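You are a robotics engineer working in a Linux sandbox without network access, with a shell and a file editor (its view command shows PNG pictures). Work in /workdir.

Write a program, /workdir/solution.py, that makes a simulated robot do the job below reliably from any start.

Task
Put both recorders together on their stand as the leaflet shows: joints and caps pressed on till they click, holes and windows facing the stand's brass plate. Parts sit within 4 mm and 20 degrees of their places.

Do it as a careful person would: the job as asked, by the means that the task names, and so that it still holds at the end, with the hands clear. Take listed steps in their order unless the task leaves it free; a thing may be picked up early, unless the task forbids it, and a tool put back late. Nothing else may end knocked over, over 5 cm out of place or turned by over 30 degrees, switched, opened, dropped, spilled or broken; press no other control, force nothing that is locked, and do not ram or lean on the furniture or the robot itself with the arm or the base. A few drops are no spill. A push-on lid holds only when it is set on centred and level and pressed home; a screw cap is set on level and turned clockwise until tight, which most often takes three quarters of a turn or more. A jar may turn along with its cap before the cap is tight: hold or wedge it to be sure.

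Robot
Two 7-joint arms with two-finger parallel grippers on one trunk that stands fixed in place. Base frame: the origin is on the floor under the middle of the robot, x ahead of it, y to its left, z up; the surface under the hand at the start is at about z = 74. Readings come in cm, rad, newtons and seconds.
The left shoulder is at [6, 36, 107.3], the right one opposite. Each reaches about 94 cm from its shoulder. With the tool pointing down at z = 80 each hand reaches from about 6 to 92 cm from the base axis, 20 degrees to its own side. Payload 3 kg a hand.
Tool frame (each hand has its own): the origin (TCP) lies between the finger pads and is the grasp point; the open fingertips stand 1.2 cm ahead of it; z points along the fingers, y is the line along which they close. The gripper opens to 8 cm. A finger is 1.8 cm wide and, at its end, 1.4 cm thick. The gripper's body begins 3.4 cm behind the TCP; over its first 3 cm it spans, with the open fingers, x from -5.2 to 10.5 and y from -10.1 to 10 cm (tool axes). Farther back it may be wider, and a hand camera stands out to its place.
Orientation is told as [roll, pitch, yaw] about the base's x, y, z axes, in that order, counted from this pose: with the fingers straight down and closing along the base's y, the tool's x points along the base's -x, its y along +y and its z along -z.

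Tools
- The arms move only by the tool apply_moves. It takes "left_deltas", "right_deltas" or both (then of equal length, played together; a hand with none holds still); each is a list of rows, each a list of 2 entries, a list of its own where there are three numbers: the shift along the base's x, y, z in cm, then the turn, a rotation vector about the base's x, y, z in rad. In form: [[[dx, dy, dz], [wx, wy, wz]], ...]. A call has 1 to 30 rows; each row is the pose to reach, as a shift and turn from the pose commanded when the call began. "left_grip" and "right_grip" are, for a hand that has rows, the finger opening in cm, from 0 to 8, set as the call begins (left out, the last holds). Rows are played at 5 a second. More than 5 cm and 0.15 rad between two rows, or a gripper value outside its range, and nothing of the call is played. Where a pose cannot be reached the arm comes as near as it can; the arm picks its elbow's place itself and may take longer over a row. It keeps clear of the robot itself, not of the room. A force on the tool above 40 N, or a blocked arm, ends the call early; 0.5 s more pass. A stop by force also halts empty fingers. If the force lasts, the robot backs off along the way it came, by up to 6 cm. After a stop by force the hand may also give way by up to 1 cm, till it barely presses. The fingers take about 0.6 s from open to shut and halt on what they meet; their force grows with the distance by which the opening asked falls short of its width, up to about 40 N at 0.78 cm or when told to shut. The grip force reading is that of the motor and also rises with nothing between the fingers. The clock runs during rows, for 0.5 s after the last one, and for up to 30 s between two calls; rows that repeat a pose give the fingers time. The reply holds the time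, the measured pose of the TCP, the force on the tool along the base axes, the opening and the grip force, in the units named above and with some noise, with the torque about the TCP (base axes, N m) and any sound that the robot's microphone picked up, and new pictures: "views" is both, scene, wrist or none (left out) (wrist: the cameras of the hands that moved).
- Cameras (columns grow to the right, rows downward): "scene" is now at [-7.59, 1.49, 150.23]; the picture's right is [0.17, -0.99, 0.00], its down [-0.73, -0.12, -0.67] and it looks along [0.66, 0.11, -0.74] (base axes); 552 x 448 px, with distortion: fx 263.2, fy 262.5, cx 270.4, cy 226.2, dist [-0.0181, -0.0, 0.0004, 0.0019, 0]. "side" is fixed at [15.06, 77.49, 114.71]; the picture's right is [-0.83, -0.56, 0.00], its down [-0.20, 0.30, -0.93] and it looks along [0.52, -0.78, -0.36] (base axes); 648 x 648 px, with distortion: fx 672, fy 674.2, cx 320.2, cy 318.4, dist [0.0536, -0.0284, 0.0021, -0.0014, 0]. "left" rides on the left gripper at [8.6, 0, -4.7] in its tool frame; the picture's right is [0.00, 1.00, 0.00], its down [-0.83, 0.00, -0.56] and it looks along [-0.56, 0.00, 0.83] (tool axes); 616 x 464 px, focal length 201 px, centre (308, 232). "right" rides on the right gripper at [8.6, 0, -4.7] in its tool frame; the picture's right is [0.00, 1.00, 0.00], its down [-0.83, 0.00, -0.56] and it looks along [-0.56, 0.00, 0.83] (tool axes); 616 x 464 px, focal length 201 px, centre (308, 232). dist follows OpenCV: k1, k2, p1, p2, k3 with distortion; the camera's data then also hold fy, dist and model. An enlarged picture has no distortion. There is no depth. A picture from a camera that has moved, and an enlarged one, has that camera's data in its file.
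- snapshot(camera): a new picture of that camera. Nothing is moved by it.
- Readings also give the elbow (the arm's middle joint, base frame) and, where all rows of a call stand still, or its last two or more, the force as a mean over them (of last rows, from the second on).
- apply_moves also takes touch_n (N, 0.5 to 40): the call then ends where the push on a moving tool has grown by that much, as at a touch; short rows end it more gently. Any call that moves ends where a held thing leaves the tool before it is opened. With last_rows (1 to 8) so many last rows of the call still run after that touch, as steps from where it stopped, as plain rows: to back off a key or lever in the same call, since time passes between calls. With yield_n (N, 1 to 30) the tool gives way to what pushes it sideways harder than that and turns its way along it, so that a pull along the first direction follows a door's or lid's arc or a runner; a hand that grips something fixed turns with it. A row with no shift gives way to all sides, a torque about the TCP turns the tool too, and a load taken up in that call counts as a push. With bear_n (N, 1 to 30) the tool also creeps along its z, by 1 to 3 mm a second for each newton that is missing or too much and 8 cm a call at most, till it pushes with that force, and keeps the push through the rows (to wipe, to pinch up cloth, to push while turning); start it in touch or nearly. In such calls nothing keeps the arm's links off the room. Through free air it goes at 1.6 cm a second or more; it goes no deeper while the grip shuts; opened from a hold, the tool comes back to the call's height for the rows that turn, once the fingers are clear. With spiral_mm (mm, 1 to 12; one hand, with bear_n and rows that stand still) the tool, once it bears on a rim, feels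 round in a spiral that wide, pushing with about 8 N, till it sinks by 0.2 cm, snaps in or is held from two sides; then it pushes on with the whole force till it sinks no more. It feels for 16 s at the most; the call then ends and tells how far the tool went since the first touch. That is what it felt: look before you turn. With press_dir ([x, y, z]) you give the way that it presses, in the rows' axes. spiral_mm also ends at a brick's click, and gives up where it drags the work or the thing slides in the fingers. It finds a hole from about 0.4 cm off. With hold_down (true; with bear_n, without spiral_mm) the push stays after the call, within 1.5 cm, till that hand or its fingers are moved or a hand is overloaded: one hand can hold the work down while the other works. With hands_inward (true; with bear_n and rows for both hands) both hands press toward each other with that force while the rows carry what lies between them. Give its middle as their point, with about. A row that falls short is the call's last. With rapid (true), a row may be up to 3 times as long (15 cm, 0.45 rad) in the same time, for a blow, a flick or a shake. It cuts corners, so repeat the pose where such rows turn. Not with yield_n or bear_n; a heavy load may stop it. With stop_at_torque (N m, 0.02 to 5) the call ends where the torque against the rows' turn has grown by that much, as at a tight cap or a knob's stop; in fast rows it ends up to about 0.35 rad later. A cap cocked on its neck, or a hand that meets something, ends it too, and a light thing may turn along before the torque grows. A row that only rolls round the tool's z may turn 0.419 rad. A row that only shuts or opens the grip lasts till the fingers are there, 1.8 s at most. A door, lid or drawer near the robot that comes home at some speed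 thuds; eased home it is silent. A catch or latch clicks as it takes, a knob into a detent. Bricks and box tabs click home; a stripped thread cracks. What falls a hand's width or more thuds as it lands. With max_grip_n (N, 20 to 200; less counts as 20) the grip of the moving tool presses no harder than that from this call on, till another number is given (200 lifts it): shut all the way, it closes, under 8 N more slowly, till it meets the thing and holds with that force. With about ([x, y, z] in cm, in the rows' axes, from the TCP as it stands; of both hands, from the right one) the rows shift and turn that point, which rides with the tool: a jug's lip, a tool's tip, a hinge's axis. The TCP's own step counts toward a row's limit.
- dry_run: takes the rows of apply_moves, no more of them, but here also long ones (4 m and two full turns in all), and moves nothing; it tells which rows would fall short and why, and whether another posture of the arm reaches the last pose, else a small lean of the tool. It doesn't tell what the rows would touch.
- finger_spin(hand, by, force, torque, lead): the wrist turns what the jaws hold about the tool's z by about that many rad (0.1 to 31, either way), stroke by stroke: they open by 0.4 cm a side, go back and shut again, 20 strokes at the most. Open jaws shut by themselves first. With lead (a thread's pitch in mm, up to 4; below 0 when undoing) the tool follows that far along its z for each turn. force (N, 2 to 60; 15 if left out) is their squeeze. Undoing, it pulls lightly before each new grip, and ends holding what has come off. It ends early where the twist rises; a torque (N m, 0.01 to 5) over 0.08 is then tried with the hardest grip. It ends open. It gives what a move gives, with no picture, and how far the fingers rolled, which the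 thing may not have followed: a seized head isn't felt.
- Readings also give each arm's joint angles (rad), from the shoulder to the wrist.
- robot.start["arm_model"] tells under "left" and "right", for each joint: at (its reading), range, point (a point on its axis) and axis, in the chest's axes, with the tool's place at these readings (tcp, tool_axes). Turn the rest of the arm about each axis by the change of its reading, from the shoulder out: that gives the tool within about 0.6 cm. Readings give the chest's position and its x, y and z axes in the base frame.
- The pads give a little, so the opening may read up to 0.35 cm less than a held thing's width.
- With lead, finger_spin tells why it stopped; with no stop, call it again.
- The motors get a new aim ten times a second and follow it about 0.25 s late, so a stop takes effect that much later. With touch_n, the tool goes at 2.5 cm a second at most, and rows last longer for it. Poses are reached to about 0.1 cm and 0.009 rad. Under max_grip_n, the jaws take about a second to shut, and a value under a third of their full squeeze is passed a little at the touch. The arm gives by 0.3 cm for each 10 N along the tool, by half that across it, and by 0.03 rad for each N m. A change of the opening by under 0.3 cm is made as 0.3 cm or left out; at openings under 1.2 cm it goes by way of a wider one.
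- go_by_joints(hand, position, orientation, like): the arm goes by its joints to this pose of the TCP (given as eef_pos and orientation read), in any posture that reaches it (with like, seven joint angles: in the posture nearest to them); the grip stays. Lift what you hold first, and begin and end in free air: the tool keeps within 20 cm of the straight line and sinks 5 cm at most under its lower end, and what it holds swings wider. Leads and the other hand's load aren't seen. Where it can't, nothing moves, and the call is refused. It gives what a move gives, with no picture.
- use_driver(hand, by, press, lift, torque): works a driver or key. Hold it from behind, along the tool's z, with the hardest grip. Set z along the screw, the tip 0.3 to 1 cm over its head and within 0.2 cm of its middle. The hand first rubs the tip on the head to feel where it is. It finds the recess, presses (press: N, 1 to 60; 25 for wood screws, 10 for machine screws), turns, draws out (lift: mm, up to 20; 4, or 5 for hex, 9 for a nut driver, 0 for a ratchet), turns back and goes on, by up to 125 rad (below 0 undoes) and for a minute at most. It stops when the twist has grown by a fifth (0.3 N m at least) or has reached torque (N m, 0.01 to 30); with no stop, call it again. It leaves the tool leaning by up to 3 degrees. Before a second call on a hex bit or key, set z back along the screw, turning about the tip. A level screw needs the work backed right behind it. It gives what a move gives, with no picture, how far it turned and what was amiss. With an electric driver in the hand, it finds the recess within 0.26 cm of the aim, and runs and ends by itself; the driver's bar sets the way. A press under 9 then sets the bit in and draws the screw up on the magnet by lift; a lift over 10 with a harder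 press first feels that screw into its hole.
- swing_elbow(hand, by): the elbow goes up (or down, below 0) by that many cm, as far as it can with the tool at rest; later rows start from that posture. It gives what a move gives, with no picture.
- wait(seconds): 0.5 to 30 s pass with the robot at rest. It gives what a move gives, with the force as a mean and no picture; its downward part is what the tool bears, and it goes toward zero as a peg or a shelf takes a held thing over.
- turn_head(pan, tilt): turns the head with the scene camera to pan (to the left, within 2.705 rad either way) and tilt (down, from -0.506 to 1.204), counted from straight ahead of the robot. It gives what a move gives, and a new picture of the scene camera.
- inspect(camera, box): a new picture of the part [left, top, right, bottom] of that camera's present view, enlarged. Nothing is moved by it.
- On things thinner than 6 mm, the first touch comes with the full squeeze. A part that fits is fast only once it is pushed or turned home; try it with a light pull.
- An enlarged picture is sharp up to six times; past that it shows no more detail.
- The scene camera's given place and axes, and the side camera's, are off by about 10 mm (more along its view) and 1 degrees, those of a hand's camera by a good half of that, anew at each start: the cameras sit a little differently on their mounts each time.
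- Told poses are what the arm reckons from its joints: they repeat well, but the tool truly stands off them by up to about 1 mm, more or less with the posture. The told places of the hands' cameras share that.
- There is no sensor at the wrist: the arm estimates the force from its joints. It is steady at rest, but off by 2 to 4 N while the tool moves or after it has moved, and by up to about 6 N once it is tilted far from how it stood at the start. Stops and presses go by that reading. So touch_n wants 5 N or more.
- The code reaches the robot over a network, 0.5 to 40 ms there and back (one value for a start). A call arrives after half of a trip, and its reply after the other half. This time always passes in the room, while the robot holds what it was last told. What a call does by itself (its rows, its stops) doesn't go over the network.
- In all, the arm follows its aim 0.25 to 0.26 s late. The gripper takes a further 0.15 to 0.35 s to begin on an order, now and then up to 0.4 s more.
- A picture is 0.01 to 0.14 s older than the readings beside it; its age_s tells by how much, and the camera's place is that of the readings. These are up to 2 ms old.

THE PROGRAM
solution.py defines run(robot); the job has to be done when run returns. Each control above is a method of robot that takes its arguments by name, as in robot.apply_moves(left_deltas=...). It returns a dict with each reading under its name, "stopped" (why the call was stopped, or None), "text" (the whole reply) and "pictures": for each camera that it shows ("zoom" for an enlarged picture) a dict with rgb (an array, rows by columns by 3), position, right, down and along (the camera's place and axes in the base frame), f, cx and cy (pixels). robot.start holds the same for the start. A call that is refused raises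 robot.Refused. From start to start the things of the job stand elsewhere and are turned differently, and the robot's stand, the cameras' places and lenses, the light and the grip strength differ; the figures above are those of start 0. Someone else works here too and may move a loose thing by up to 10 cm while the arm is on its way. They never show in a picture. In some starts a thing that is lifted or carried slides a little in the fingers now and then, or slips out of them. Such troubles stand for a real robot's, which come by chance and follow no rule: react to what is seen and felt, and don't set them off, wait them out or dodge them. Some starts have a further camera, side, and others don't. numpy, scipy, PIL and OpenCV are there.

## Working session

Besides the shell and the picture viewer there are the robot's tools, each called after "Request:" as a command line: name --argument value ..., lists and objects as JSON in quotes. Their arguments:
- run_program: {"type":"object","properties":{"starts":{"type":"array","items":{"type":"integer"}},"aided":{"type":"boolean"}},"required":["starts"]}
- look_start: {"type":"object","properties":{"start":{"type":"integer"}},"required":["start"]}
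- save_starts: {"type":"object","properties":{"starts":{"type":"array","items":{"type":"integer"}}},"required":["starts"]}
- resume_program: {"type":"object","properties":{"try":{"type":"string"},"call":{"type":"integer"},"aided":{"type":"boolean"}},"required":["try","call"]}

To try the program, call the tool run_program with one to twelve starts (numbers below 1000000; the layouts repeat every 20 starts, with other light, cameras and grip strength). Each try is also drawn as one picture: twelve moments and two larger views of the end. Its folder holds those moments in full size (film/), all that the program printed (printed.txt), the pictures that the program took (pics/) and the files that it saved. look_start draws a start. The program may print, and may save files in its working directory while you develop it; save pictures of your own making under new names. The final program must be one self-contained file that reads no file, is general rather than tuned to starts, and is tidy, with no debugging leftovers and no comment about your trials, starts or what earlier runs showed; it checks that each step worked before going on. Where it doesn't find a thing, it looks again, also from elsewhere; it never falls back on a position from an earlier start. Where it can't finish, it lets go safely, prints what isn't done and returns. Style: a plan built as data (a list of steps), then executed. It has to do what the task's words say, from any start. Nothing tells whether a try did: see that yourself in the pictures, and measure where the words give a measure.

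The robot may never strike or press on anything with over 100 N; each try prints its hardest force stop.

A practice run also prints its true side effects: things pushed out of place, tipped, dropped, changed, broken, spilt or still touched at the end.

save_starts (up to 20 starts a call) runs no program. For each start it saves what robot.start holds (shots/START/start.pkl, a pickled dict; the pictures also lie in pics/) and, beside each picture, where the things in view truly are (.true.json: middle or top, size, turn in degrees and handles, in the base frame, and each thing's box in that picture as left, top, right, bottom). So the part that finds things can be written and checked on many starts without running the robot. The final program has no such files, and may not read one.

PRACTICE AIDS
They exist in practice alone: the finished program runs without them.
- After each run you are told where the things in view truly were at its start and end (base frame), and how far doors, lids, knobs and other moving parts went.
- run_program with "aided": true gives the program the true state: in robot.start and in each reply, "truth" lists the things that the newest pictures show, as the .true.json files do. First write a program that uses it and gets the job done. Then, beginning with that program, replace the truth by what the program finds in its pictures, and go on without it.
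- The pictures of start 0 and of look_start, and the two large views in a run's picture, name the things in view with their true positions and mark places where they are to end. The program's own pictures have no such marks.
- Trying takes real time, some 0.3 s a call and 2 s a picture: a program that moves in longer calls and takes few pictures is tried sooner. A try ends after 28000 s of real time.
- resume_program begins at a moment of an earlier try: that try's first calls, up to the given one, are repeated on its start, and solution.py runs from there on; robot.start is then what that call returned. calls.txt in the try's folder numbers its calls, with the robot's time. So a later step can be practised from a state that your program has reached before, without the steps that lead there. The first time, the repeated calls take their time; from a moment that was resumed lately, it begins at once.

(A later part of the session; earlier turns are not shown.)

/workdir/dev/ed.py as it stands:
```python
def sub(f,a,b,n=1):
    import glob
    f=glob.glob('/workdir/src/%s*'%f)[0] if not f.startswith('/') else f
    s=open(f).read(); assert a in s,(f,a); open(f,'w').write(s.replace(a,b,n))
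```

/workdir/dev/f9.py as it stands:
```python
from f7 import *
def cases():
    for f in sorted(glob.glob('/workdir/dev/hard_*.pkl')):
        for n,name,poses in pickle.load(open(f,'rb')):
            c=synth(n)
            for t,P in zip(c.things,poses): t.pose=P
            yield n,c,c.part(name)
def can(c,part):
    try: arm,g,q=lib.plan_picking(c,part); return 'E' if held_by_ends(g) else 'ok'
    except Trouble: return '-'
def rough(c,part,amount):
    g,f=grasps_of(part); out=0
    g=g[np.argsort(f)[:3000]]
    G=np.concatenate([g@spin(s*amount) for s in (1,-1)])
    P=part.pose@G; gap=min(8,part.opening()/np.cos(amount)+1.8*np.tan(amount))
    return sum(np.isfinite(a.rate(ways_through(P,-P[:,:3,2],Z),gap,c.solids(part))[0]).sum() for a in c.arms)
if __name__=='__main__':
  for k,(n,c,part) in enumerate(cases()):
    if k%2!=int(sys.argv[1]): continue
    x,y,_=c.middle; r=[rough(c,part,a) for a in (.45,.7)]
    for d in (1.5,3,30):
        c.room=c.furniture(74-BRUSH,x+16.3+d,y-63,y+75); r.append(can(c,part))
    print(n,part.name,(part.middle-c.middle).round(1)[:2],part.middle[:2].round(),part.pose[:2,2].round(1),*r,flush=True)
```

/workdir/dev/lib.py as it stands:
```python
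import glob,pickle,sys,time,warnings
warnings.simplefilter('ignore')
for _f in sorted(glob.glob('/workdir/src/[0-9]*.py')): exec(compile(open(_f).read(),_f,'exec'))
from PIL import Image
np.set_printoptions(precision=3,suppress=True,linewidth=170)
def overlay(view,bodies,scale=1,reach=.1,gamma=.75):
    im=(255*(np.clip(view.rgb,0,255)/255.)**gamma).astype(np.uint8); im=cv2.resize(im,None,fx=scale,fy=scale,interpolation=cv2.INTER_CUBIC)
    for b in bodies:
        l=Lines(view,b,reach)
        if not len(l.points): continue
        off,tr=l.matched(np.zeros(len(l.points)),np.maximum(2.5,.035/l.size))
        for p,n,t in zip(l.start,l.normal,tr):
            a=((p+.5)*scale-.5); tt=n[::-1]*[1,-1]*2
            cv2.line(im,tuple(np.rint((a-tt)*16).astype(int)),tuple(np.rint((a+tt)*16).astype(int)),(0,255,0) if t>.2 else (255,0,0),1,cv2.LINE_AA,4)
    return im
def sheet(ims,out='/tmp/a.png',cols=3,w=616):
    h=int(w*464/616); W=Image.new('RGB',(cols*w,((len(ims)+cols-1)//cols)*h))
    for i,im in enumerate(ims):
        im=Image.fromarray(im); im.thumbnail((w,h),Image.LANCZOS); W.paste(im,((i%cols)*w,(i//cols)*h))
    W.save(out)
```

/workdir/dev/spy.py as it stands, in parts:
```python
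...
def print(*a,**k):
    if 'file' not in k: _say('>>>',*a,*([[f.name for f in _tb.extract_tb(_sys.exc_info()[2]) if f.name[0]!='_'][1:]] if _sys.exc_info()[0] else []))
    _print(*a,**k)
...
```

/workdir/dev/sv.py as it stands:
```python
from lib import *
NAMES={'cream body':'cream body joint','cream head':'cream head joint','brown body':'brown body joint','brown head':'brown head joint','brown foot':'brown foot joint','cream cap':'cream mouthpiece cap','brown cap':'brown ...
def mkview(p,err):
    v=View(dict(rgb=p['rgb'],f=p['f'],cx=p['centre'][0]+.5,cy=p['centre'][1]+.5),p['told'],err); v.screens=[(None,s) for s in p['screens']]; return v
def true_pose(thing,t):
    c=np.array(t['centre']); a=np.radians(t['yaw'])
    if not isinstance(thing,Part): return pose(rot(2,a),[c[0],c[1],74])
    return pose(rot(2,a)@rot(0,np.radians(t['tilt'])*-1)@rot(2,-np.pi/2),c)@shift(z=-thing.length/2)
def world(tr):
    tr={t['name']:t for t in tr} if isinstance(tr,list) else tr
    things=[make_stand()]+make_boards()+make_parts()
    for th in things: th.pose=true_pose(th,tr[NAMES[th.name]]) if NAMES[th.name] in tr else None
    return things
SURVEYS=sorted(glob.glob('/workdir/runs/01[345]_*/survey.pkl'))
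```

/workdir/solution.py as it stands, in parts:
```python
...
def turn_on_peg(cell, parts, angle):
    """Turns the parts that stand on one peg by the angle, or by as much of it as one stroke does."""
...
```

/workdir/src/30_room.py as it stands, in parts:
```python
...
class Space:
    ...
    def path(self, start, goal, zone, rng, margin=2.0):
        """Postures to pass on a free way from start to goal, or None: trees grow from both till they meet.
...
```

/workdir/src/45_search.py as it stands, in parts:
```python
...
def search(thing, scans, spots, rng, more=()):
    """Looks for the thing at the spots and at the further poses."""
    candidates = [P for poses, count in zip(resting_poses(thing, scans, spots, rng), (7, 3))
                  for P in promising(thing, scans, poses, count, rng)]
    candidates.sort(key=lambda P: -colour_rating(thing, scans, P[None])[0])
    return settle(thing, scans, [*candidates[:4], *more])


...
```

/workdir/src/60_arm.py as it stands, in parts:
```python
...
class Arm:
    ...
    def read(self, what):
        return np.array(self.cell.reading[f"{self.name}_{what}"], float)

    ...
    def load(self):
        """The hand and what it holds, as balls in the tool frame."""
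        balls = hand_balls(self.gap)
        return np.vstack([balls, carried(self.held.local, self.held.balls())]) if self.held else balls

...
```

View /workdir/runs/032_start407/film.png

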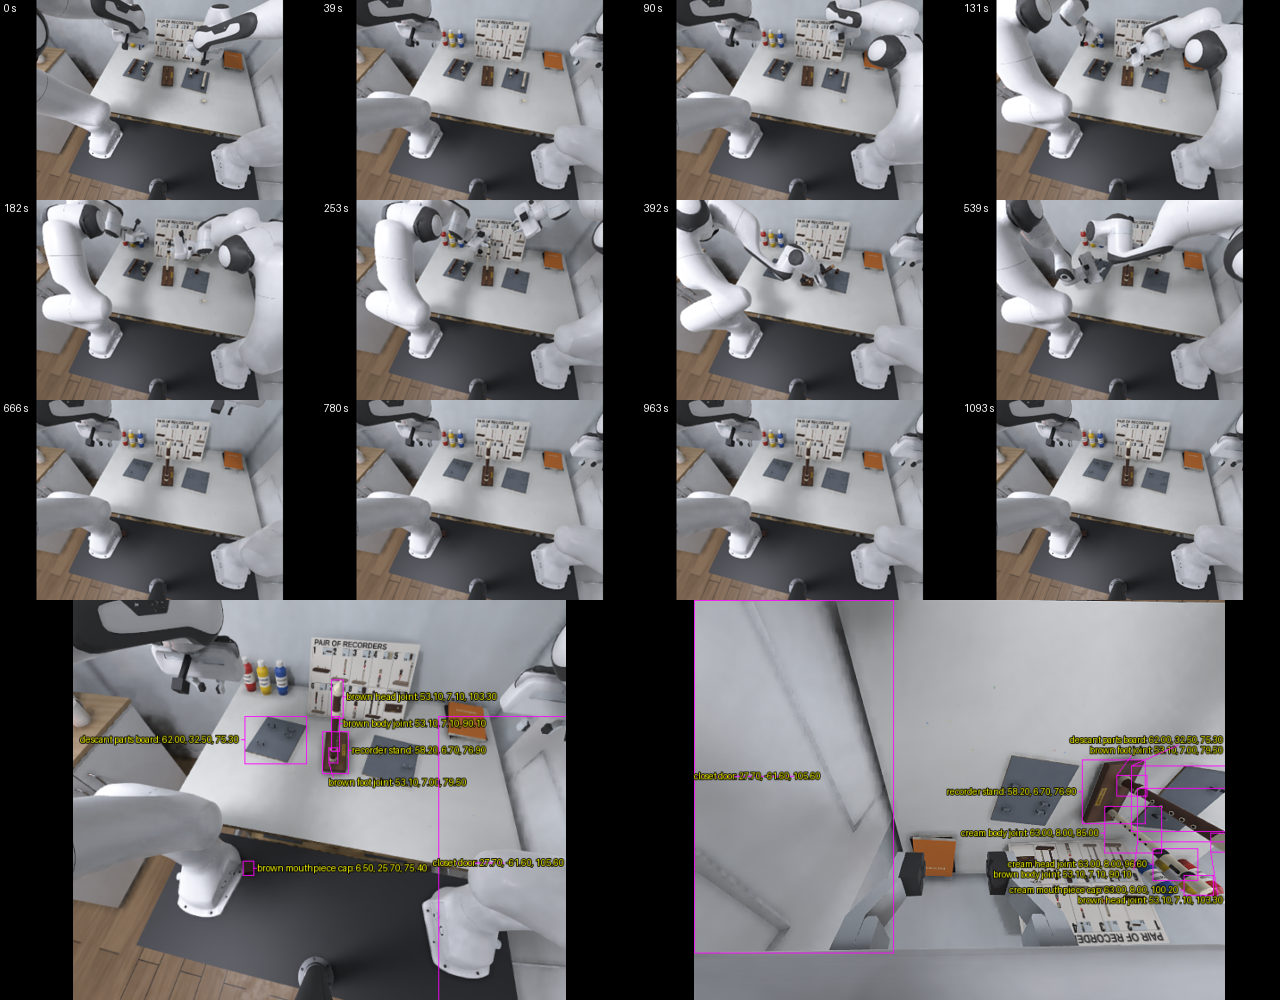

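```bash
cd /workdir/runs/032_start407; awk '$1>385 && $1<520 {printf "%s:%s(%d) ",$1,substr($4,1,4),$2}' calls.txt; ls film; ls pics | grep png | awk -F_ '$1>395 && $1<560' | tr '\n' ' '; cat pics/$(ls pics | grep json | tail -1)
```

```text
386:appl(513) 387:appl(515) 388:insp(515) 389:insp(515) 390:go_b(517) 391:go_b(519) 392:go_b(521) 393:insp(521) 394:go_b(522) 395:go_b(525) 396:go_b(527) 397:insp(527) 398:insp(527) 399:appl(528) 400:insp(528) 401:go_b(531) 402:go_b(532) 403:insp(532) 404:go_b(534) 405:go_b(536) 406:insp(536) 407:appl(538) 408:appl(538) 409:appl(540) 410:appl(541) 411:appl(543) 412:appl(544) 413:appl(545) 414:appl(546) 415:appl(547) 416:appl(548) 417:appl(549) 418:appl(550) 419:appl(551) 420:appl(553) 421:appl(556) 422:insp(556) 423:insp(556) 424:go_b(557) 425:go_b(559) 426:go_b(561) 427:go_b(562) 428:insp(562) 429:go_b(564) 430:go_b(565) 431:go_b(567) 432:insp(567) 433:go_b(570) 434:go_b(572) 435:go_b(574) 436:insp(574) 437:insp(576) 438:appl(577) 439:go_b(579) 440:appl(580) 441:insp(580) 442:appl(581) 443:insp(581) 444:go_b(583) 445:go_b(586) 446:insp(586) 447:go_b(588) 448:go_b(590) 449:go_b(592) 450:insp(592) 451:go_b(594) 452:go_b(596) 453:go_b(598) 454:go_b(600) 455:go_b(602) 456:insp(602) 457:go_b(604) 458:go_b(606) 459:insp(606) 460:go_b(608) 461:go_b(610) 462:go_b(612) 463:insp(612) 464:go_b(615) 465:insp(615) 466:insp(615) 467:go_b(618) 468:insp(618) 469:go_b(620) 470:go_b(623) 471:go_b(625) 472:insp(625) 473:insp(627) 474:appl(628) 475:go_b(630) 476:appl(631) 477:insp(631) 478:appl(632) 479:insp(632) 480:appl(634) 481:appl(636) 482:appl(639) 483:insp(639) 484:insp(639) 485:go_b(641) 486:appl(643) 487:go_b(645) 488:go_b(647) 489:go_b(649) 490:insp(649) 491:go_b(651) 492:insp(651) 493:go_b(654) 494:go_b(655) 495:go_b(657) 496:insp(657) 497:go_b(659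) 498:go_b(661) 499:go_b(663) 500:insp(663) 501:go_b(665) 502:go_b(667) 503:go_b(669) 504:insp(669) 505:go_b(671) 506:insp(671) 507:go_b(672) 508:go_b(674) 509:go_b(676) 510:go_b(678) 511:insp(678) 512:go_b(681) 513:go_b(683) 514:insp(683) 515:go_b(685) 516:go_b(688) 517:insp(688) 518:go_b(690) 519:insp(690) 00_0s.png
01_39s.png
02_90s.png
03_131s.png
04_182s.png
05_253s.png
06_392s.png
07_539s.png
08_666s.png
09_780s.png
10_963s.png
11_1093s.png
397_zoom.png 399_zoom.png 400_zoom.png 405_zoom.png 407_zoom.png 412_zoom.png 418_zoom.png 425_zoom.png 427_zoom.png 433_zoom.png 434_zoom.png 438_zoom.png 442_zoom.png 443_zoom.png 445_zoom.png 448_zoom.png 451_zoom.png 468_zoom.png 469_zoom.png 474_zoom.png 479_zoom.png 483_zoom.png 484_zoom.png 488_zoom.png 490_zoom.png 493_zoom.png 497_zoom.png 504_zoom.png 507_zoom.png 511_zoom.png 513_zoom.png 514_zoom.png 516_zoom.png 520_zoom.png 521_zoom.png 526_zoom.png 528_zoom.png 532_zoom.png 533_zoom.png 539_zoom.png 541_zoom.png 545_zoom.png 549_zoom.png 554_zoom.png 556_zoom.png {"position": [61.77, 72.15, 91.19], "right": [0.7219, -0.2041, -0.6612], "down": [0.1863, -0.8629, 0.4698], "along": [-0.6664, -0.4624, -0.5848], "f": 1202.6, "cx": 281.1, "cy": 414.4, "age_s": 0.03}
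```

```bash
cd /workdir/dev; cat > dr.py <<'EOF'
import glob,re,pickle,numpy as np,os
from lib import *
from sv import NAMES
for d in sorted(glob.glob('/workdir/runs/0[123]*')):
    if not os.path.exists(d+'/log.txt') or not os.path.exists(d+'/pics.pkl'): continue
    L=open(d+'/log.txt').read().split('\n')
    for i,l in enumerate(L):
        if 'slipped out' in l and '>>>' in l:
            n=int(l.split()[0]); name=re.search(r'the (\w+ \w+) slipped',l).group(1)
            P=pickle.load(open(d+'/pics.pkl','rb'))
            b=[p for p in P if p['n']<n and p['things'][name][2] in ('left','right')]
            a=[p for p in P if p['n']>n+10]
            C=open(d+'/calls.txt').read().split('\n')
            pre=b[-1]['things'][name][0][:3,3] if b else None
            first=[p for p in b if p['n']>n-60]
            post=a[0]['truth'].get(NAMES[name]) if a else None
            print(d[-12:],name,n,'last held pic',b[-1]['n'] if b else None,None if pre is None else pre.round(),'rest',post and (post['centre'],post['n']),[c.split()[3][:4] for c in C[n-6:n]],re.findall(r"'(\w+)'",l)[-6:-2])
EOF
python dr.py; grep -h -B3 "slipped out" ../runs/031*/log.txt | cut -c1-250
```

```text
024_start119 cream cap 237 last held pic None None rest ([44.6, -23.8, 75.1], 248) ['insp', 'appl', 'insp', 'appl', 'appl', 'appl'] ['attend_to', 'fetch', 'glide']
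025_start203 brown foot 287 last held pic 286 [ 42. -19.  83.] rest ([47.9, 7.8, 76.9], 298) ['appl', 'appl', 'appl', 'insp', 'insp', 'go_b'] ['deliver', 'mount', 'travel']
025_start204 brown cap 567 last held pic 565 [52.  4. 96.] rest ([42.0, 13.6, 75.7], 578) ['insp', 'go_b', 'go_b', 'insp', 'go_b', 'go_b'] ['deliver', 'mount', 'travel']
025_start207 brown foot 253 last held pic 251 [53.  7. 81.] rest ([43.6, 10.4, 75.4], 264) ['go_b', 'go_b', 'go_b', 'insp', 'go_b', 'go_b'] ['deliver', 'mount', 'travel']
025_start207 brown cap 583 last held pic None None rest ([32.0, 24.3, 2.1], 585) ['insp', 'appl', 'insp', 'appl', 'appl', 'appl'] ['attend_to', 'fetch', 'glide']
026_start215 brown foot 303 last held pic 302 [70. 26. 82.] rest ([65.7, 10.5, 76.0], 315) ['appl', 'appl', 'appl', 'insp', 'insp', 'go_b'] ['deliver', 'mount', 'travel']
026_start215 brown foot 375 last held pic 374 [ 69. -12.  84.] rest ([84.4, -1.2, 75.4], 386) ['appl', 'appl', 'appl', 'insp', 'insp', 'go_b'] ['deliver', 'mount', 'travel']
027_start244 brown cap 622 last held pic 620 [49.  3. 93.] rest ([59.3, 20.8, 76.0], 634) ['insp', 'go_b', 'go_b', 'insp', 'go_b', 'go_b'] ['deliver', 'mount', 'travel']
028_start268 brown cap 408 last held pic None None rest ([33.8, -8.4, 75.4], 421) ['appl', 'insp', 'appl', 'appl', 'appl', 'appl'] ['attend_to', 'fetch', 'glide']
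028_start270 brown foot 277 last held pic 274 [57.  9. 84.] rest ([41.5, 22.3, 75.4], 288) ['go_b', 'go_b', 'insp', 'go_b', 'go_b', 'appl'] ['deliver', 'mount', 'travel']
028_start276 brown foot 286 last held pic 283 [63. 24. 82.] rest ([49.1, 17.9, 75.4], 297) ['appl', 'insp', 'insp', 'go_b', 'go_b', 'appl'] ['deliver', 'mount', 'travel']
031_start335 brown foot 299 last held pic 294 [71. 26. 82.] rest ([37.0, -9.7, 76.9], 311) ['insp', 'go_b', 'go_b', 'go_b', 'go_b', 'appl'] ['deliver', 'mount', 'travel']
 293  395.2 c 42.6   recognised: True brown foot 12/12 72/74 0/0 err [-0.01  0.01  0.02] tilt 1/1 yaw -148
 293  395.2 c 42.6   check_hold: slid 0.10 z4.8 t60 a122 s0.0
 293  395.2 c 42.6   mount ('left', 'turn 75')
 299  404.2 c 42.8   >>> brown foot: the brown foot slipped out of the fingers ['deliver', 'mount', 'travel', 'swing', 'call']
```

```bash
cd /workdir/dev; cat f7.py; (timeout 550 python f9.py 0 & timeout 550 python f9.py 1; wait)
```

```text
"""parts at random places: can they be got at?"""
from f4 import *
import collections
C=collections.Counter()
def scatter(c,part,rng,mode):
    P0=part.pose
    while True:
        if mode=='person': a=rng.uniform(0,7); p=at(P0,part.pivot*Z)+rng.uniform(3,10)*np.array([np.cos(a),np.sin(a),0])
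        else: p=c.middle+[rng.uniform(-30,15),rng.uniform(-40,40),0]
        for lift in (0,.6):
            P=pose(rot(2,rng.uniform(0,7)),[p[0],p[1],74+lift])@frame(X,Z,(-part.pivot,0,part.radius))@spin(rng.uniform(0,7))
            B=carried(P,part.balls()); 
            if clearance(B,c.solids(part)[1:])>(.8 if mode=='person' else 0) -.55*(lift>0)*(mode=='person') and (lift>0)==(min(clearance(B-[0,0,lift,0],b.solids()[:1]) for b in c.boards)<.1): return P
if __name__=='__main__':
  for n in map(int,sys.argv[1:]):
    c=synth(n); rng=c.rng
    for st,part in zip(PLAN,c.parts):
        P0=part.pose
        for mode in ('person','drop','drop'):
            part.pose=P0; part.pose=scatter(c,part,rng,mode); part.marks=part.keyed
            try: arm,g,q=lib.plan_picking(c,part); r='ends' if held_by_ends(g) else 'ok'
            except Trouble: r='FAIL'
            C[mode,r]+=1
            if r=='FAIL':
                B=carried(part.pose,part.balls()); print(n,mode,part.name,(part.middle-c.middle).round(1),part.middle[:2].round(),part.pose[:2,2].round(1),[(t.name,round(float(d),1)) for t in c.things if t is not part and (d:=clearance(B,t.solids()[1:] if t in c.boards else t.solids()))<3.9])
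        part.pose=c.site(st)[1]; c.note_done(st)
  print(C)
23 brown foot [12.3 14.8] [83.  7.] [ 0.4 -0.9] 0 0 ok ok ok
29 brown head [13.7 22.1] [82. 22.] [-0.  1.] 0 0 ok ok ok
34 brown cap [2.  0.7] [77. -4.] [0.9 0.4] 0 0 - ok -
21 cream cap [ 7.8 23.4] [78. 28.] [0.8 0.6] 4 8 - - -
23 brown foot [13.9  9.1] [84.  2.] [-0. -1.] 0 0 - - -
30 brown foot [14.3  6.3] [81. -2.] [ 0.3 -1. ] 0 1 ok ok ok
36 brown head [14.2 19.5] [80. 27.] [-0.2 -1. ] 0 0 ok ok ok
42 brown cap [6.2 2.6] [73. 10.] [-0.3 -1. ] 0 0 - - -
51 brown foot [11.  11.7] [76.  7.] [-0.6  0.8] 2 0 ok ok ok
59 brown head [13.7 25.1] [88. 17.] [ 0.1 -1. ] 0 1 ok ok ok
58 brown head [14.1 21.4] [89. 16.] [-0.2 -1. ] 0 0 ok ok ok
61 cream cap [12.8 24.2] [86. 28.] [0.4 0.9] 0 0 - ok ok
61 brown cap [ 8.6 -5.8] [82. -2.] [-0.9 -0.5] 0 0 - - -
62 cream cap [11.7  5.5] [84. 11.] [-0.7  0.7] 0 0 - - -
70 brown cap [ 13.9 -23. ] [ 86. -27.] [-0.1 -1. ] 0 0 E E ok
73 cream head [ 12.  -23.6] [ 76. -28.] [ 0.3 -0.9] 1 9 ok ok ok
73 brown cap [14.5 -2.8] [79. -7.] [-0.3  0.9] 0 0 - - ok
```

```bash
cd /workdir/runs; python - <<'EOF'
import glob,re
for d in sorted(glob.glob('03[02]_*')):
    s=''.join(l.split()[3][0] for l in open(d+'/calls.txt') if len(l.split())>3)
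    print(d[-3:],len(s),[m.start() for m in re.finditer('gaiaiaaaaa(?!a)',s)],end='; ')
EOF
```

```text
312 505 []; 313 593 [119, 143, 357]; 314 506 [300, 320]; 315 795 [108, 128, 340, 362, 385, 644, 676, 706, 738, 765]; 316 587 [327, 348]; 317 500 [259]; 318 537 []; 319 514 [107, 124]; 320 475 []; 321 546 [108]; 322 538 []; 323 543 [306]; 404 632 [116, 133, 362, 378]; 405 544 [291, 313]; 406 515 [283, 303, 496]; 407 795 []; 408 466 [446]; 409 520 []; 410 509 [312]; 411 505 [285, 308]; 432 541 []; 433 614 [109, 132, 378]; 434 498 [285, 308]; 435 730 [111, 129, 347, 374, 395, 690]; 
```

```bash
cd /workdir/dev; cat > /tmp/e.py <<'EOF'
from ed import sub
sub('80','''    for _ in range(10):
        try:
            known = look_at_marks''','''    allowed = 0.1
    for _ in range(10):
        try:
            known = look_at_marks''')
sub('80','''            if abs(angle) > 0.1:
                turn_on_peg(cell, parts, angle)
''','''            if abs(angle) > allowed:
                turn_on_peg(cell, parts, angle)
                allowed = 0.1 if abs(angle) > 0.35 else 0.24    # slanted views from two sides may differ by that much
''')
EOF
PYTHONPATH=. python /tmp/e.py; cd ..; cat src/[0-9]*.py > solution.py; awk 'length>120' solution.py; sed -n '/^def face_plate/,/^# ---/p' solution.py; grep -n '#' solution.py | grep -v '# ----' | sed -E 's/^([0-9]+):.*# /\1 /' | cut -c1-110 | paste -sd'|'
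```

```text
def face_plate(cell, step):
    """Turns the part on its peg, with all that is joined to it, till holes and window face the brass plate."""
    middle = cell.part(step.part).middle
    parts = [part for part in cell.parts
             if part.keyed and part.bearer is cell.stand and norm((part.middle - middle)[:2]) < 2]
    allowed = 0.1
    for _ in range(10):
        try:
            known = look_at_marks(cell, parts) or [part for part in parts if part.marks]
            wanted = [np.arctan2(-part.local[0, 0], -part.local[1, 0]) for part in known]
            angle = (min(wanted) + max(wanted)) / 2 if wanted else STROKE - 0.1
            if abs(angle) > allowed:
                turn_on_peg(cell, parts, angle)
                allowed = 0.1 if abs(angle) > 0.35 else 0.24    # slanted views from two sides may differ by that much
            elif max(map(abs, wanted)) < 0.33:
                return
        except Trouble as trouble:
            print(f"{step.part}: {trouble}")
    raise Trouble(f"the {step.part} could not be turned to face the plate")


# ---------------------------------------------------------------- the plan
217 point, tangent, normals, way into the first face, colours, weight, mark|218 point, normal, colour|219 the samples that tell how the thing is turned about its axis|346 Balls (x, y, z, radius) that cover the links, each in the frame of its link.|359 how far a radian of each joint may carry the hand|466 rows: posture, parent|499 the fingertips may brush the table and the boards: as obstacles these count as that much lower|511 height on its axis about which turns are told|512 the hand or the stand with which it moves|513 its pose on the bearer, or in the room if it has none|514 whether its turn about its axis is known|515 by kind, its edge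 points that the last fit bore out, and that were in sight|547 above this height it is not round|552 the long parts lie between posts on the boards|553 heights at which the pads get a good hold|564 whether it has been pressed home in its joint|565 tool poses at which the fingers failed to take it|630 x and y on the stand, radius|699 the camera's pose as reckoned, and what corrects its mount|700 what corrects this one picture|701 the table top's signature in this camera|702 obstacles that may hide things, each with its owner|818 glossy flanks mirror their surroundings|904 Signatures of the materials against the table top: (colours that look so, mean, spread).|1107 the camera's true pose against that mount|1108 the table top's signature in this camera|1322 middles of the areas surveyed in turn, y to the arm's side|1333 between the two boards|1334 the pegs and parts that have a part on them|1532 distances at which the way to a grasp is checked|1535 how far the fingers may stop short of the part's axis|1538 placings that cost less are not weighed against a change of hands|1539 the most that a hand turns a part on its peg in one go|1540 the costs of doing each turn there|2106 slanted views from two sides may differ by that much|2122 of the part's lower end above that of the part under it
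```

Request:
run_program --starts '[500,501,502,503,507,513,515,516,517,518,519,535]'

```text
start 500: the program ran to its end; ended at 635 s after 485 calls; force stops 0; side effects: none; picture: runs/033_start500/film.png
truly, at the start (base frame, cm): recorder stand middle [56.7, 8.6, 76.9], turned -55.0 degrees; cream body joint middle [63.3, -22.5, 76.4], turned -89.0 degrees; brown foot joint middle [52.2, 27.3, 77.5], turned -106.0 degrees; cream head joint middle [67.1, -11.4, 76.4], turned -89.0 degrees; cream mouthpiece cap middle [73.1, -7.1, 75.7], turned 98.0 degrees; brown body joint middle [63.4, 38.9, 76.6], turned -94.0 degrees; brown head joint middle [67.5, 29.6, 76.7], turned -93.0 degrees; brown mouthpiece cap middle [56.6, -7.2, 76.0], turned 46.0 degrees; sopranino parts board middle [63.3, -16.5, 75.2], turned -89.0 degrees; descant parts board middle [63.4, 34.4, 75.3], turned -94.0 degrees
truly, at the end (base frame, cm): recorder stand middle [56.7, 8.6, 76.9], turned -55.0 degrees; cream body joint middle [60.2, 4.9, 85.0], turned -56.0 degrees; brown foot joint middle [54.5, 13.1, 79.5], turned -53.0 degrees; cream head joint middle [60.2, 4.9, 96.6], turned -55.0 degrees; cream mouthpiece cap middle [60.2, 4.9, 100.2], turned -170.0 degrees; brown body joint middle [54.5, 13.1, 90.1], turned -54.0 degrees; brown head joint middle [54.5, 13.1, 103.3], turned -54.0 degrees; brown mouthpiece cap middle [54.5, 13.1, 108.0], turned -97.0 degrees; closet door middle [32.7, -61.6, 105.6], slid to 88.0 (shut 0.0, open 88.0); descant parts board middle [63.7, 34.3, 75.3], turned -95.0 degrees
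truly, parts that move: closet door slides from 0 (shut) to 880 (open) mm: 880 at the start, 880 to 880 on the way, 880 at the end
Done: lay ready (cream cap).
Done: lay ready (brown foot).
Done: lay ready (brown cap).
Done: put on (cream body).
Done: face plate (cream body).
Done: put on (cream head).
Done: put on (cream cap).
Done: put on (brown foot).
Done: face plate (brown foot).
Done: put on (brown body).
Done: face plate (brown body).
Done: put on (brown head).
brown cap: the brown cap slipped out of the fingers
Done: put on (brown cap).
Done: face plate (cream body).
Done: face plate (brown body).

start 501: the program ran to its end; ended at 815 s after 597 calls; force stops 0; side effects: none; picture: runs/033_start501/film.png
truly, at the start (base frame, cm): recorder stand middle [71.3, 5.0, 76.9], turned 33.0 degrees; cream body joint middle [76.2, -26.0, 76.4], turned -72.0 degrees; brown foot joint middle [71.4, 37.1, 77.5], turned -19.0 degrees; cream head joint middle [76.7, -14.3, 76.4], turned -72.0 degrees; cream mouthpiece cap middle [73.5, -7.4, 75.1], turned 79.0 degrees; brown body joint middle [74.2, 32.6, 76.6], turned -90.0 degrees; brown head joint middle [78.9, 23.6, 76.7], turned -90.0 degrees; brown mouthpiece cap middle [77.6, -8.1, 75.8], turned -171.0 degrees; sopranino parts board middle [74.5, -20.3, 75.2], turned -72.0 degrees; recorder leaflet middle [100.1, -3.0, 87.3], turned -90.0 degrees; descant parts board middle [74.5, 28.1, 75.3], turned -90.0 degrees
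truly, at the end (base frame, cm): recorder stand middle [71.3, 5.0, 76.9], turned 33.0 degrees; cream body joint middle [75.0, 8.3, 85.0], turned 32.0 degrees; brown foot joint middle [66.6, 3.0, 79.5], turned 33.0 degrees; cream head joint middle [75.0, 8.3, 96.6], turned 33.0 degrees; cream mouthpiece cap middle [75.0, 8.3, 100.2], turned -59.0 degrees; brown body joint middle [66.6, 3.0, 90.1], turned 33.0 degrees; brown head joint middle [66.6, 3.0, 103.2], turned 28.0 degrees; brown mouthpiece cap middle [66.6, 3.0, 107.9], turned -65.0 degrees; closet door middle [42.7, -66.6, 105.6], slid to 88.0 (shut 0.0, open 88.0)
truly, parts that move: closet door slides from 0 (shut) to 880 (open) mm: 880 at the start, 880 to 880 on the way, 880 at the end
Done: lay ready (cream cap).
Done: lay ready (brown foot).
Done: lay ready (brown cap).
Done: put on (cream body).
Done: face plate (cream body).
Done: put on (cream head).
Done: put on (cream cap).
Done: put on (brown foot).
Done: face plate (brown foot).
Done: put on (brown body).
Done: face plate (brown body).
Done: put on (brown head).
Done: put on (brown cap).
Done: face plate (cream body).
Done: face plate (brown body).

start 502: the program ran to its end; ended at 649 s after 485 calls; force stops 0; side effects: none; picture: runs/033_start502/film.png
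truly, at the start (base frame, cm): recorder stand middle [75.6, 2.2, 76.9], turned -16.0 degrees; cream body joint middle [75.3, -33.0, 76.4], turned -85.0 degrees; brown foot joint middle [69.9, 17.8, 77.5], turned -132.0 degrees; cream head joint middle [78.3, -21.7, 76.4], turned -85.0 degrees; cream mouthpiece cap middle [79.2, -16.3, 75.5], turned -18.0 degrees; brown body joint middle [78.8, 29.5, 76.6], turned -96.0 degrees; brown head joint middle [82.4, 20.0, 76.7], turned -96.0 degrees; brown mouthpiece cap middle [65.1, -25.8, 76.0], turned 100.0 degrees; sopranino parts board middle [74.8, -27.1, 75.2], turned -85.0 degrees; descant parts board middle [78.6, 24.9, 75.3], turned -96.0 degrees
truly, at the end (base frame, cm): recorder stand middle [75.6, 2.2, 76.9], turned -16.0 degrees; cream body joint middle [80.6, 1.6, 85.0], turned -16.0 degrees; brown foot joint middle [71.0, 4.4, 79.5], turned -15.0 degrees; cream head joint middle [80.6, 1.6, 96.6], turned -17.0 degrees; cream mouthpiece cap middle [80.6, 1.6, 100.2], turned 106.0 degrees; brown body joint middle [71.0, 4.4, 90.1], turned -16.0 degrees; brown head joint middle [71.1, 4.4, 103.2], turned -17.0 degrees; brown mouthpiece cap middle [71.1, 4.4, 107.9], turned 174.0 degrees; closet door middle [42.7, -71.6, 105.6], slid to 88.0 (shut 0.0, open 88.0)
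truly, parts that move: closet door slides from 0 (shut) to 880 (open) mm: 880 at the start, 880 to 880 on the way, 880 at the end
Done: lay ready (cream cap).
Done: lay ready (brown foot).
Done: lay ready (brown cap).
Done: put on (cream body).
Done: face plate (cream body).
Done: put on (cream head).
Done: put on (cream cap).
Done: put on (brown foot).
Done: face plate (brown foot).
Done: put on (brown body).
Done: face plate (brown body).
Done: put on (brown head).
Done: put on (brown cap).
Done: face plate (cream body).
Done: face plate (brown body).

start 503: the program ran to its end; ended at 727 s after 545 calls; force stops 0; side effects: none; picture: runs/033_start503/film.png
truly, at the start (base frame, cm): recorder stand middle [59.4, 8.4, 76.9], turned 0.0 degrees; cream body joint middle [61.1, -28.1, 76.4], turned -78.0 degrees; brown foot joint middle [66.2, 16.9, 75.4], turned -15.0 degrees; cream head joint middle [62.8, -16.5, 76.4], turned -78.0 degrees; cream mouthpiece cap middle [70.0, -20.8, 75.7], turned 159.0 degrees; brown body joint middle [59.8, 36.4, 76.6], turned -102.0 degrees; brown head joint middle [62.5, 26.6, 76.7], turned -102.0 degrees; brown mouthpiece cap middle [52.8, -16.6, 76.0], turned -120.0 degrees; sopranino parts board middle [59.9, -22.2, 75.2], turned -78.0 degrees; descant parts board middle [59.2, 31.9, 75.3], turned -102.0 degrees; recorder leaflet middle [87.0, 2.3, 87.3], turned -87.0 degrees
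truly, at the end (base frame, cm): recorder stand middle [59.4, 8.4, 76.9], turned 0.0 degrees; cream body joint middle [64.4, 9.2, 85.0], turned 0.0 degrees; brown foot joint middle [54.5, 9.2, 79.5], turned 2.0 degrees; cream head joint middle [64.4, 9.2, 96.6], turned 0.0 degrees; cream mouthpiece cap middle [64.4, 9.2, 100.2], turned -177.0 degrees; brown body joint middle [54.5, 9.2, 90.1], turned -2.0 degrees; brown head joint middle [54.4, 9.2, 103.2], turned -3.0 degrees; brown mouthpiece cap middle [54.4, 9.2, 108.0], turned -150.0 degrees; closet door middle [27.7, -66.6, 105.6], slid to 88.0 (shut 0.0, open 88.0); descant parts board middle [59.2, 31.9, 75.3], turned -102.0 degrees
truly, parts that move: closet door slides from 0 (shut) to 880 (open) mm: 880 at the start, 880 to 880 on the way, 880 at the end
Done: lay ready (cream cap).
Done: lay ready (brown foot).
Done: lay ready (brown cap).
Done: put on (cream body).
Done: face plate (cream body).
Done: put on (cream head).
Done: put on (cream cap).
Done: put on (brown foot).
Done: face plate (brown foot).
Done: put on (brown body).
Done: face plate (brown body).
Done: put on (brown head).
Done: put on (brown cap).
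Done: face plate (cream body).
Done: face plate (brown body).

start 507: the program ran to its end; ended at 667 s after 498 calls; force stops 0; side effects: none; picture: runs/033_start507/film.png
truly, at the start (base frame, cm): recorder stand middle [58.2, 6.7, 76.9], turned 6.0 degrees; cream body joint middle [58.3, -21.8, 76.4], turned -98.0 degrees; brown foot joint middle [55.4, 25.4, 77.5], turned 120.0 degrees; cream head joint middle [63.9, -11.5, 76.4], turned -98.0 degrees; cream mouthpiece cap middle [40.0, -22.0, 75.1], turned 7.0 degrees; brown body joint middle [62.4, 36.9, 76.6], turned -98.0 degrees; brown head joint middle [65.7, 27.4, 76.7], turned -98.0 degrees; brown mouthpiece cap middle [66.9, -16.2, 76.0], turned 76.0 degrees; sopranino parts board middle [59.2, -15.9, 75.2], turned -98.0 degrees; descant parts board middle [62.0, 32.4, 75.3], turned -98.0 degrees
truly, at the end (base frame, cm): recorder stand middle [58.2, 6.7, 76.9], turned 6.0 degrees; cream body joint middle [63.1, 8.0, 85.0], turned 6.0 degrees; brown foot joint middle [53.2, 7.0, 79.5], turned 7.0 degrees; cream head joint middle [63.1, 8.0, 96.6], turned 7.0 degrees; cream mouthpiece cap middle [63.1, 8.0, 100.2], turned 21.0 degrees; brown body joint middle [53.2, 7.1, 90.1], turned 6.0 degrees; brown head joint middle [53.2, 7.2, 103.2], turned 5.0 degrees; brown mouthpiece cap middle [53.1, 7.2, 108.0], turned -136.0 degrees; closet door middle [27.7, -61.6, 105.6], slid to 88.0 (shut 0.0, open 88.0); descant parts board middle [62.1, 32.5, 75.3], turned -98.0 degrees
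truly, parts that move: closet door slides from 0 (shut) to 880 (open) mm: 880 at the start, 880 to 880 on the way, 880 at the end
Done: lay ready (cream cap).
Done: lay ready (brown foot).
Done: lay ready (brown cap).
Done: put on (cream body).
Done: face plate (cream body).
Done: put on (cream head).
Done: put on (cream cap).
Done: put on (brown foot).
Done: face plate (brown foot).
Done: put on (brown body).
Done: face plate (brown body).
Done: put on (brown head).
Done: put on (brown cap).
Done: face plate (cream body).
Done: face plate (brown body).

start 513: the program ran to its end; ended at 893 s after 635 calls; force stops 0; side effects: none; picture: runs/033_start513/film.png
truly, at the start (base frame, cm): recorder stand middle [71.4, 2.6, 76.9], turned 114.0 degrees; cream body joint middle [73.5, -26.5, 76.4], turned -90.0 degrees; brown foot joint middle [70.1, 25.7, 77.5], turned 108.0 degrees; cream head joint middle [77.4, -15.5, 76.4], turned -90.0 degrees; cream mouthpiece cap middle [81.6, -20.0, 75.7], turned -65.0 degrees; brown body joint middle [73.8, 31.5, 76.6], turned -82.0 degrees; brown head joint middle [79.6, 23.2, 76.7], turned -82.0 degrees; brown mouthpiece cap middle [63.3, -19.3, 76.0], turned 178.0 degrees; sopranino parts board middle [73.5, -20.5, 75.2], turned -90.0 degrees; descant parts board middle [74.7, 27.0, 75.3], turned -82.0 degrees
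truly, at the end (base frame, cm): recorder stand middle [71.4, 2.7, 76.9], turned 114.0 degrees; cream body joint middle [68.6, 6.9, 85.0], turned 115.0 degrees; brown foot joint middle [72.7, -2.2, 79.5], turned 115.0 degrees; cream head joint middle [68.6, 6.9, 96.6], turned 114.0 degrees; cream mouthpiece cap middle [68.6, 6.9, 100.2], turned 175.0 degrees; brown body joint middle [72.7, -2.2, 90.1], turned 112.0 degrees; brown head joint middle [72.7, -2.1, 103.2], turned 116.0 degrees; brown mouthpiece cap middle [72.7, -2.1, 108.0], turned 117.0 degrees; closet door middle [42.7, -66.6, 105.6], slid to 88.0 (shut 0.0, open 88.0)
truly, parts that move: closet door slides from 0 (shut) to 880 (open) mm: 880 at the start, 880 to 880 on the way, 880 at the end
Done: lay ready (cream cap).
Done: lay ready (brown foot).
brown cap: the brown cap is not where it was
Done: lay ready (brown cap).
Done: put on (cream body).
Done: face plate (cream body).
Done: put on (cream head).
Done: put on (cream cap).
Done: put on (brown foot).
Done: face plate (brown foot).
Done: put on (brown body).
Done: face plate (brown body).
Done: put on (brown head).
Done: put on (brown cap).
Done: face plate (cream body).
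Done: face plate (brown body).

start 515: the program ran to its end; ended at 839 s after 613 calls; force stops 0; side effects: none; picture: runs/033_start515/film.png
truly, at the start (base frame, cm): recorder stand middle [70.0, -7.2, 76.9], turned 92.0 degrees; cream body joint middle [68.8, -36.4, 76.4], turned -100.0 degrees; brown foot joint middle [70.6, 26.0, 77.5], turned -170.0 degrees; cream head joint middle [74.7, -26.3, 76.4], turned -100.0 degrees; cream mouthpiece cap middle [76.8, -30.4, 75.7], turned 171.0 degrees; brown body joint middle [69.0, 21.0, 76.6], turned -77.0 degrees; brown head joint middle [75.5, 13.2, 76.7], turned -77.0 degrees; brown mouthpiece cap middle [61.3, -21.6, 76.0], turned -161.0 degrees; sopranino parts board middle [69.9, -30.5, 75.2], turned -100.0 degrees; descant parts board middle [70.2, 16.6, 75.3], turned -77.0 degrees
truly, at the end (base frame, cm): recorder stand middle [69.9, -7.2, 76.9], turned 92.0 degrees; cream body joint middle [68.9, -2.2, 85.0], turned 98.0 degrees; brown foot joint middle [69.3, -12.2, 79.5], turned 102.0 degrees; cream head joint middle [68.9, -2.2, 96.6], turned 96.0 degrees; cream mouthpiece cap middle [68.9, -2.2, 100.2], turned 166.0 degrees; brown body joint middle [69.3, -12.2, 90.1], turned 107.0 degrees; brown head joint middle [69.3, -12.2, 103.2], turned 100.0 degrees; brown mouthpiece cap middle [69.3, -12.2, 108.0], turned -147.0 degrees; closet door middle [37.7, -76.6, 105.6], slid to 88.0 (shut 0.0, open 88.0)
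truly, parts that move: closet door slides from 0 (shut) to 880 (open) mm: 880 at the start, 880 to 880 on the way, 880 at the end
Done: lay ready (cream cap).
Done: lay ready (brown foot).
Done: lay ready (brown cap).
Done: put on (cream body).
Done: face plate (cream body).
Done: put on (cream head).
Done: put on (cream cap).
Done: put on (brown foot).
Done: face plate (brown foot).
Done: put on (brown body).
Done: face plate (brown body).
Done: put on (brown head).
Done: put on (brown cap).
Done: face plate (cream body).
Done: face plate (brown body).

start 516: the program ran to its end; ended at 752 s after 560 calls; force stops 0; side effects: none; picture: runs/033_start516/film.png
truly, at the start (base frame, cm): recorder stand middle [57.7, 2.8, 76.9], turned 4.0 degrees; cream body joint middle [64.4, -27.0, 76.4], turned -92.0 degrees; brown foot joint middle [62.9, 24.2, 77.5], turned 35.0 degrees; cream head joint middle [68.8, -16.2, 76.4], turned -92.0 degrees; cream mouthpiece cap middle [68.6, -12.0, 75.7], turned -54.0 degrees; brown body joint middle [66.9, 33.5, 76.6], turned -84.0 degrees; brown head joint middle [72.4, 25.0, 76.7], turned -84.0 degrees; brown mouthpiece cap middle [55.2, -17.5, 76.0], turned 178.0 degrees; descant parts board middle [67.6, 29.0, 75.3], turned -84.0 degrees; sopranino parts board middle [64.7, -21.1, 75.2], turned -92.0 degrees; recorder leaflet middle [92.8, 2.4, 87.3], turned -85.0 degrees
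truly, at the end (base frame, cm): recorder stand middle [57.7, 2.8, 76.9], turned 4.0 degrees; cream body joint middle [62.6, 4.0, 85.0], turned 4.0 degrees; brown foot joint middle [52.6, 3.2, 79.5], turned 3.0 degrees; cream head joint middle [62.6, 4.0, 96.6], turned 5.0 degrees; cream mouthpiece cap middle [62.6, 4.0, 100.2], turned 34.0 degrees; brown body joint middle [52.6, 3.2, 90.1], turned 6.0 degrees; brown head joint middle [52.6, 3.2, 103.2], turned 3.0 degrees; brown mouthpiece cap middle [52.6, 3.2, 107.9], turned -145.0 degrees; closet door middle [32.7, -66.6, 105.6], slid to 88.0 (shut 0.0, open 88.0)
truly, parts that move: closet door slides from 0 (shut) to 880 (open) mm: 880 at the start, 880 to 880 on the way, 880 at the end
Done: lay ready (cream cap).
Done: lay ready (brown foot).
Done: lay ready (brown cap).
Done: put on (cream body).
Done: face plate (cream body).
Done: put on (cream head).
Done: put on (cream cap).
Done: put on (brown foot).
Done: face plate (brown foot).
Done: put on (brown body).
Done: face plate (brown body).
Done: put on (brown head).
Done: put on (brown cap).
Done: face plate (cream body).
Done: face plate (brown body).

start 517: the program ran to its end; ended at 671 s after 512 calls; force stops 0; side effects: none; picture: runs/033_start517/film.png
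truly, at the start (base frame, cm): recorder stand middle [64.8, 2.8, 76.9], turned -20.0 degrees; cream body joint middle [64.6, -27.5, 76.4], turned -90.0 degrees; brown foot joint middle [61.1, 37.6, 75.4], turned 27.0 degrees; cream head joint middle [68.6, -16.5, 76.4], turned -90.0 degrees; cream mouthpiece cap middle [50.6, -21.6, 75.1], turned 24.0 degrees; brown body joint middle [65.3, 29.2, 76.6], turned -78.0 degrees; brown head joint middle [71.8, 21.4, 76.7], turned -77.0 degrees; brown mouthpiece cap middle [73.5, -22.9, 76.0], turned 22.0 degrees; descant parts board middle [66.6, 24.8, 75.3], turned -78.0 degrees; sopranino parts board middle [64.7, -21.6, 75.2], turned -90.0 degrees
truly, at the end (base frame, cm): recorder stand middle [64.8, 2.8, 76.9], turned -20.0 degrees; cream body joint middle [69.8, 1.8, 85.0], turned -21.0 degrees; brown foot joint middle [60.4, 5.2, 79.5], turned -20.0 degrees; cream head joint middle [69.8, 1.8, 96.6], turned -19.0 degrees; cream mouthpiece cap middle [69.8, 1.8, 100.2], turned 0.0 degrees; brown body joint middle [60.4, 5.3, 90.1], turned -22.0 degrees; brown head joint middle [60.5, 5.3, 103.2], turned -22.0 degrees; brown mouthpiece cap middle [60.5, 5.3, 107.9], turned -171.0 degrees; closet door middle [32.7, -71.6, 105.6], slid to 88.0 (shut 0.0, open 88.0)
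truly, parts that move: closet door slides from 0 (shut) to 880 (open) mm: 880 at the start, 880 to 880 on the way, 880 at the end
Done: lay ready (cream cap).
Done: lay ready (brown foot).
Done: lay ready (brown cap).
Done: put on (cream body).
Done: face plate (cream body).
Done: put on (cream head).
Done: put on (cream cap).
Done: put on (brown foot).
Done: face plate (brown foot).
Done: put on (brown body).
Done: face plate (brown body).
brown head: the brown head does not sit as it should
Done: put on (brown head).
Done: put on (brown cap).
Done: face plate (cream body).
Done: face plate (brown body).

start 518: the program ran to its end; ended at 639 s after 474 calls; force stops 0; side effects: none; picture: runs/033_start518/film.png
truly, at the start (base frame, cm): recorder stand middle [63.7, -4.1, 76.9], turned -155.0 degrees; cream body joint middle [63.5, -37.3, 76.4], turned -88.0 degrees; brown foot joint middle [61.1, 10.0, 77.5], turned -119.0 degrees; cream head joint middle [67.1, -26.1, 76.4], turned -88.0 degrees; cream mouthpiece cap middle [51.5, -25.5, 75.5], turned 75.0 degrees; brown body joint middle [69.0, 23.4, 76.6], turned -87.0 degrees; brown head joint middle [74.2, 14.7, 76.7], turned -87.0 degrees; brown mouthpiece cap middle [59.8, -21.1, 75.8], turned 25.0 degrees; sopranino parts board middle [63.3, -31.3, 75.2], turned -88.0 degrees; recorder leaflet middle [94.5, -9.2, 87.3], turned -89.0 degrees; descant parts board middle [69.6, 18.9, 75.3], turned -87.0 degrees
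truly, at the end (base frame, cm): recorder stand middle [63.4, -3.7, 76.9], turned -153.0 degrees; cream body joint middle [59.3, -6.8, 85.0], turned -152.0 degrees; brown foot joint middle [68.2, -2.1, 79.5], turned -155.0 degrees; cream head joint middle [59.3, -6.8, 96.6], turned -157.0 degrees; cream mouthpiece cap middle [59.3, -6.8, 100.2], turned -129.0 degrees; brown body joint middle [68.3, -2.2, 90.1], turned -153.0 degrees; brown head joint middle [68.4, -2.2, 103.2], turned -154.0 degrees; brown mouthpiece cap middle [68.4, -2.3, 108.0], turned -170.0 degrees; closet door middle [32.7, -76.6, 105.6], slid to 88.0 (shut 0.0, open 88.0)
truly, parts that move: closet door slides from 0 (shut) to 880 (open) mm: 880 at the start, 880 to 880 on the way, 880 at the end
Done: lay ready (cream cap).
Done: lay ready (brown foot).
Done: lay ready (brown cap).
Done: put on (cream body).
Done: face plate (cream body).
Done: put on (cream head).
Done: put on (cream cap).
Done: put on (brown foot).
Done: face plate (brown foot).
Done: put on (brown body).
Done: face plate (brown body).
Done: put on (brown head).
Done: put on (brown cap).
Done: face plate (cream body).
Done: face plate (brown body).

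start 519: the program ran to its end; ended at 720 s after 526 calls; force stops 0; side effects: none; picture: runs/033_start519/film.png
truly, at the start (base frame, cm): recorder stand middle [59.9, -0.7, 76.9], turned 146.0 degrees; cream body joint middle [60.4, -32.5, 76.4], turned -80.0 degrees; brown foot joint middle [57.0, 22.1, 77.5], turned -130.0 degrees; cream head joint middle [62.5, -21.0, 76.4], turned -80.0 degrees; cream mouthpiece cap middle [47.6, -21.6, 75.7], turned 146.0 degrees; brown body joint middle [61.5, 28.2, 76.6], turned -78.0 degrees; brown head joint middle [67.9, 20.4, 76.7], turned -78.0 degrees; brown mouthpiece cap middle [55.1, -21.5, 76.0], turned 107.0 degrees; descant parts board middle [62.8, 23.8, 75.3], turned -78.0 degrees; sopranino parts board middle [59.4, -26.7, 75.2], turned -80.0 degrees; recorder leaflet middle [88.1, -1.4, 87.3], turned -88.0 degrees
truly, at the end (base frame, cm): recorder stand middle [59.9, -0.7, 76.9], turned 146.0 degrees; cream body joint middle [55.3, 1.5, 85.0], turned 146.0 degrees; brown foot joint middle [63.5, -4.2, 79.5], turned 146.0 degrees; cream head joint middle [55.3, 1.5, 96.6], turned 147.0 degrees; cream mouthpiece cap middle [55.3, 1.5, 100.2], turned 24.0 degrees; brown body joint middle [63.6, -4.2, 90.1], turned 147.0 degrees; brown head joint middle [63.6, -4.2, 103.2], turned 145.0 degrees; brown mouthpiece cap middle [63.6, -4.2, 108.0], turned -169.0 degrees; closet door middle [27.7, -71.6, 105.6], slid to 88.0 (shut 0.0, open 88.0); sopranino parts board middle [59.4, -26.6, 75.2], turned -81.0 degrees
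truly, parts that move: closet door slides from 0 (shut) to 880 (open) mm: 880 at the start, 880 to 880 on the way, 880 at the end
Done: lay ready (cream cap).
brown foot: the brown foot is not where it was
Done: lay ready (brown foot).
Done: lay ready (brown cap).
Done: put on (cream body).
Done: face plate (cream body).
Done: put on (cream head).
Done: put on (cream cap).
Done: put on (brown foot).
Done: face plate (brown foot).
Done: put on (brown body).
Done: face plate (brown body).
Done: put on (brown head).
Done: put on (brown cap).
Done: face plate (cream body).
Done: face plate (brown body).

start 535: the program ran to its end; ended at 947 s after 688 calls; force stops 0; side effects: none; picture: runs/033_start535/film.png
truly, at the start (base frame, cm): recorder stand middle [70.0, -7.2, 76.9], turned 92.0 degrees; cream body joint middle [68.8, -36.4, 76.4], turned -100.0 degrees; brown foot joint middle [70.6, 26.0, 77.5], turned -170.0 degrees; cream head joint middle [74.7, -26.3, 76.4], turned -100.0 degrees; cream mouthpiece cap middle [76.8, -30.4, 75.7], turned 171.0 degrees; brown body joint middle [69.0, 21.0, 76.6], turned -77.0 degrees; brown head joint middle [75.5, 13.2, 76.7], turned -77.0 degrees; brown mouthpiece cap middle [61.3, -21.6, 76.0], turned -161.0 degrees; sopranino parts board middle [69.9, -30.5, 75.2], turned -100.0 degrees; descant parts board middle [70.2, 16.6, 75.3], turned -77.0 degrees
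truly, at the end (base frame, cm): recorder stand middle [70.0, -7.2, 76.9], turned 92.0 degrees; cream body joint middle [69.0, -2.2, 85.0], turned 97.0 degrees; brown foot joint middle [69.3, -12.2, 79.5], turned 100.0 degrees; cream head joint middle [69.0, -2.2, 96.7], turned 100.0 degrees; cream mouthpiece cap middle [69.0, -2.2, 100.2], turned 47.0 degrees; brown body joint middle [69.3, -12.2, 90.1], turned 106.0 degrees; brown head joint middle [69.3, -12.2, 103.2], turned 97.0 degrees; brown mouthpiece cap middle [69.3, -12.2, 108.0], turned 162.0 degrees; closet door middle [37.7, -76.6, 105.6], slid to 88.0 (shut 0.0, open 88.0)
truly, parts that move: closet door slides from 0 (shut) to 880 (open) mm: 880 at the start, 880 to 880 on the way, 880 at the end
Done: lay ready (cream cap).
Done: lay ready (brown foot).
Done: lay ready (brown cap).
Done: put on (cream body).
Done: face plate (cream body).
Done: put on (cream head).
cream cap: the cream cap is not where it was
cream cap: the cream cap is not where it was
Done: put on (cream cap).
Done: put on (brown foot).
Done: face plate (brown foot).
Done: put on (brown body).
Done: face plate (brown body).
Done: put on (brown head).
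Done: put on (brown cap).
Done: face plate (cream body).
Done: face plate (brown body).
```

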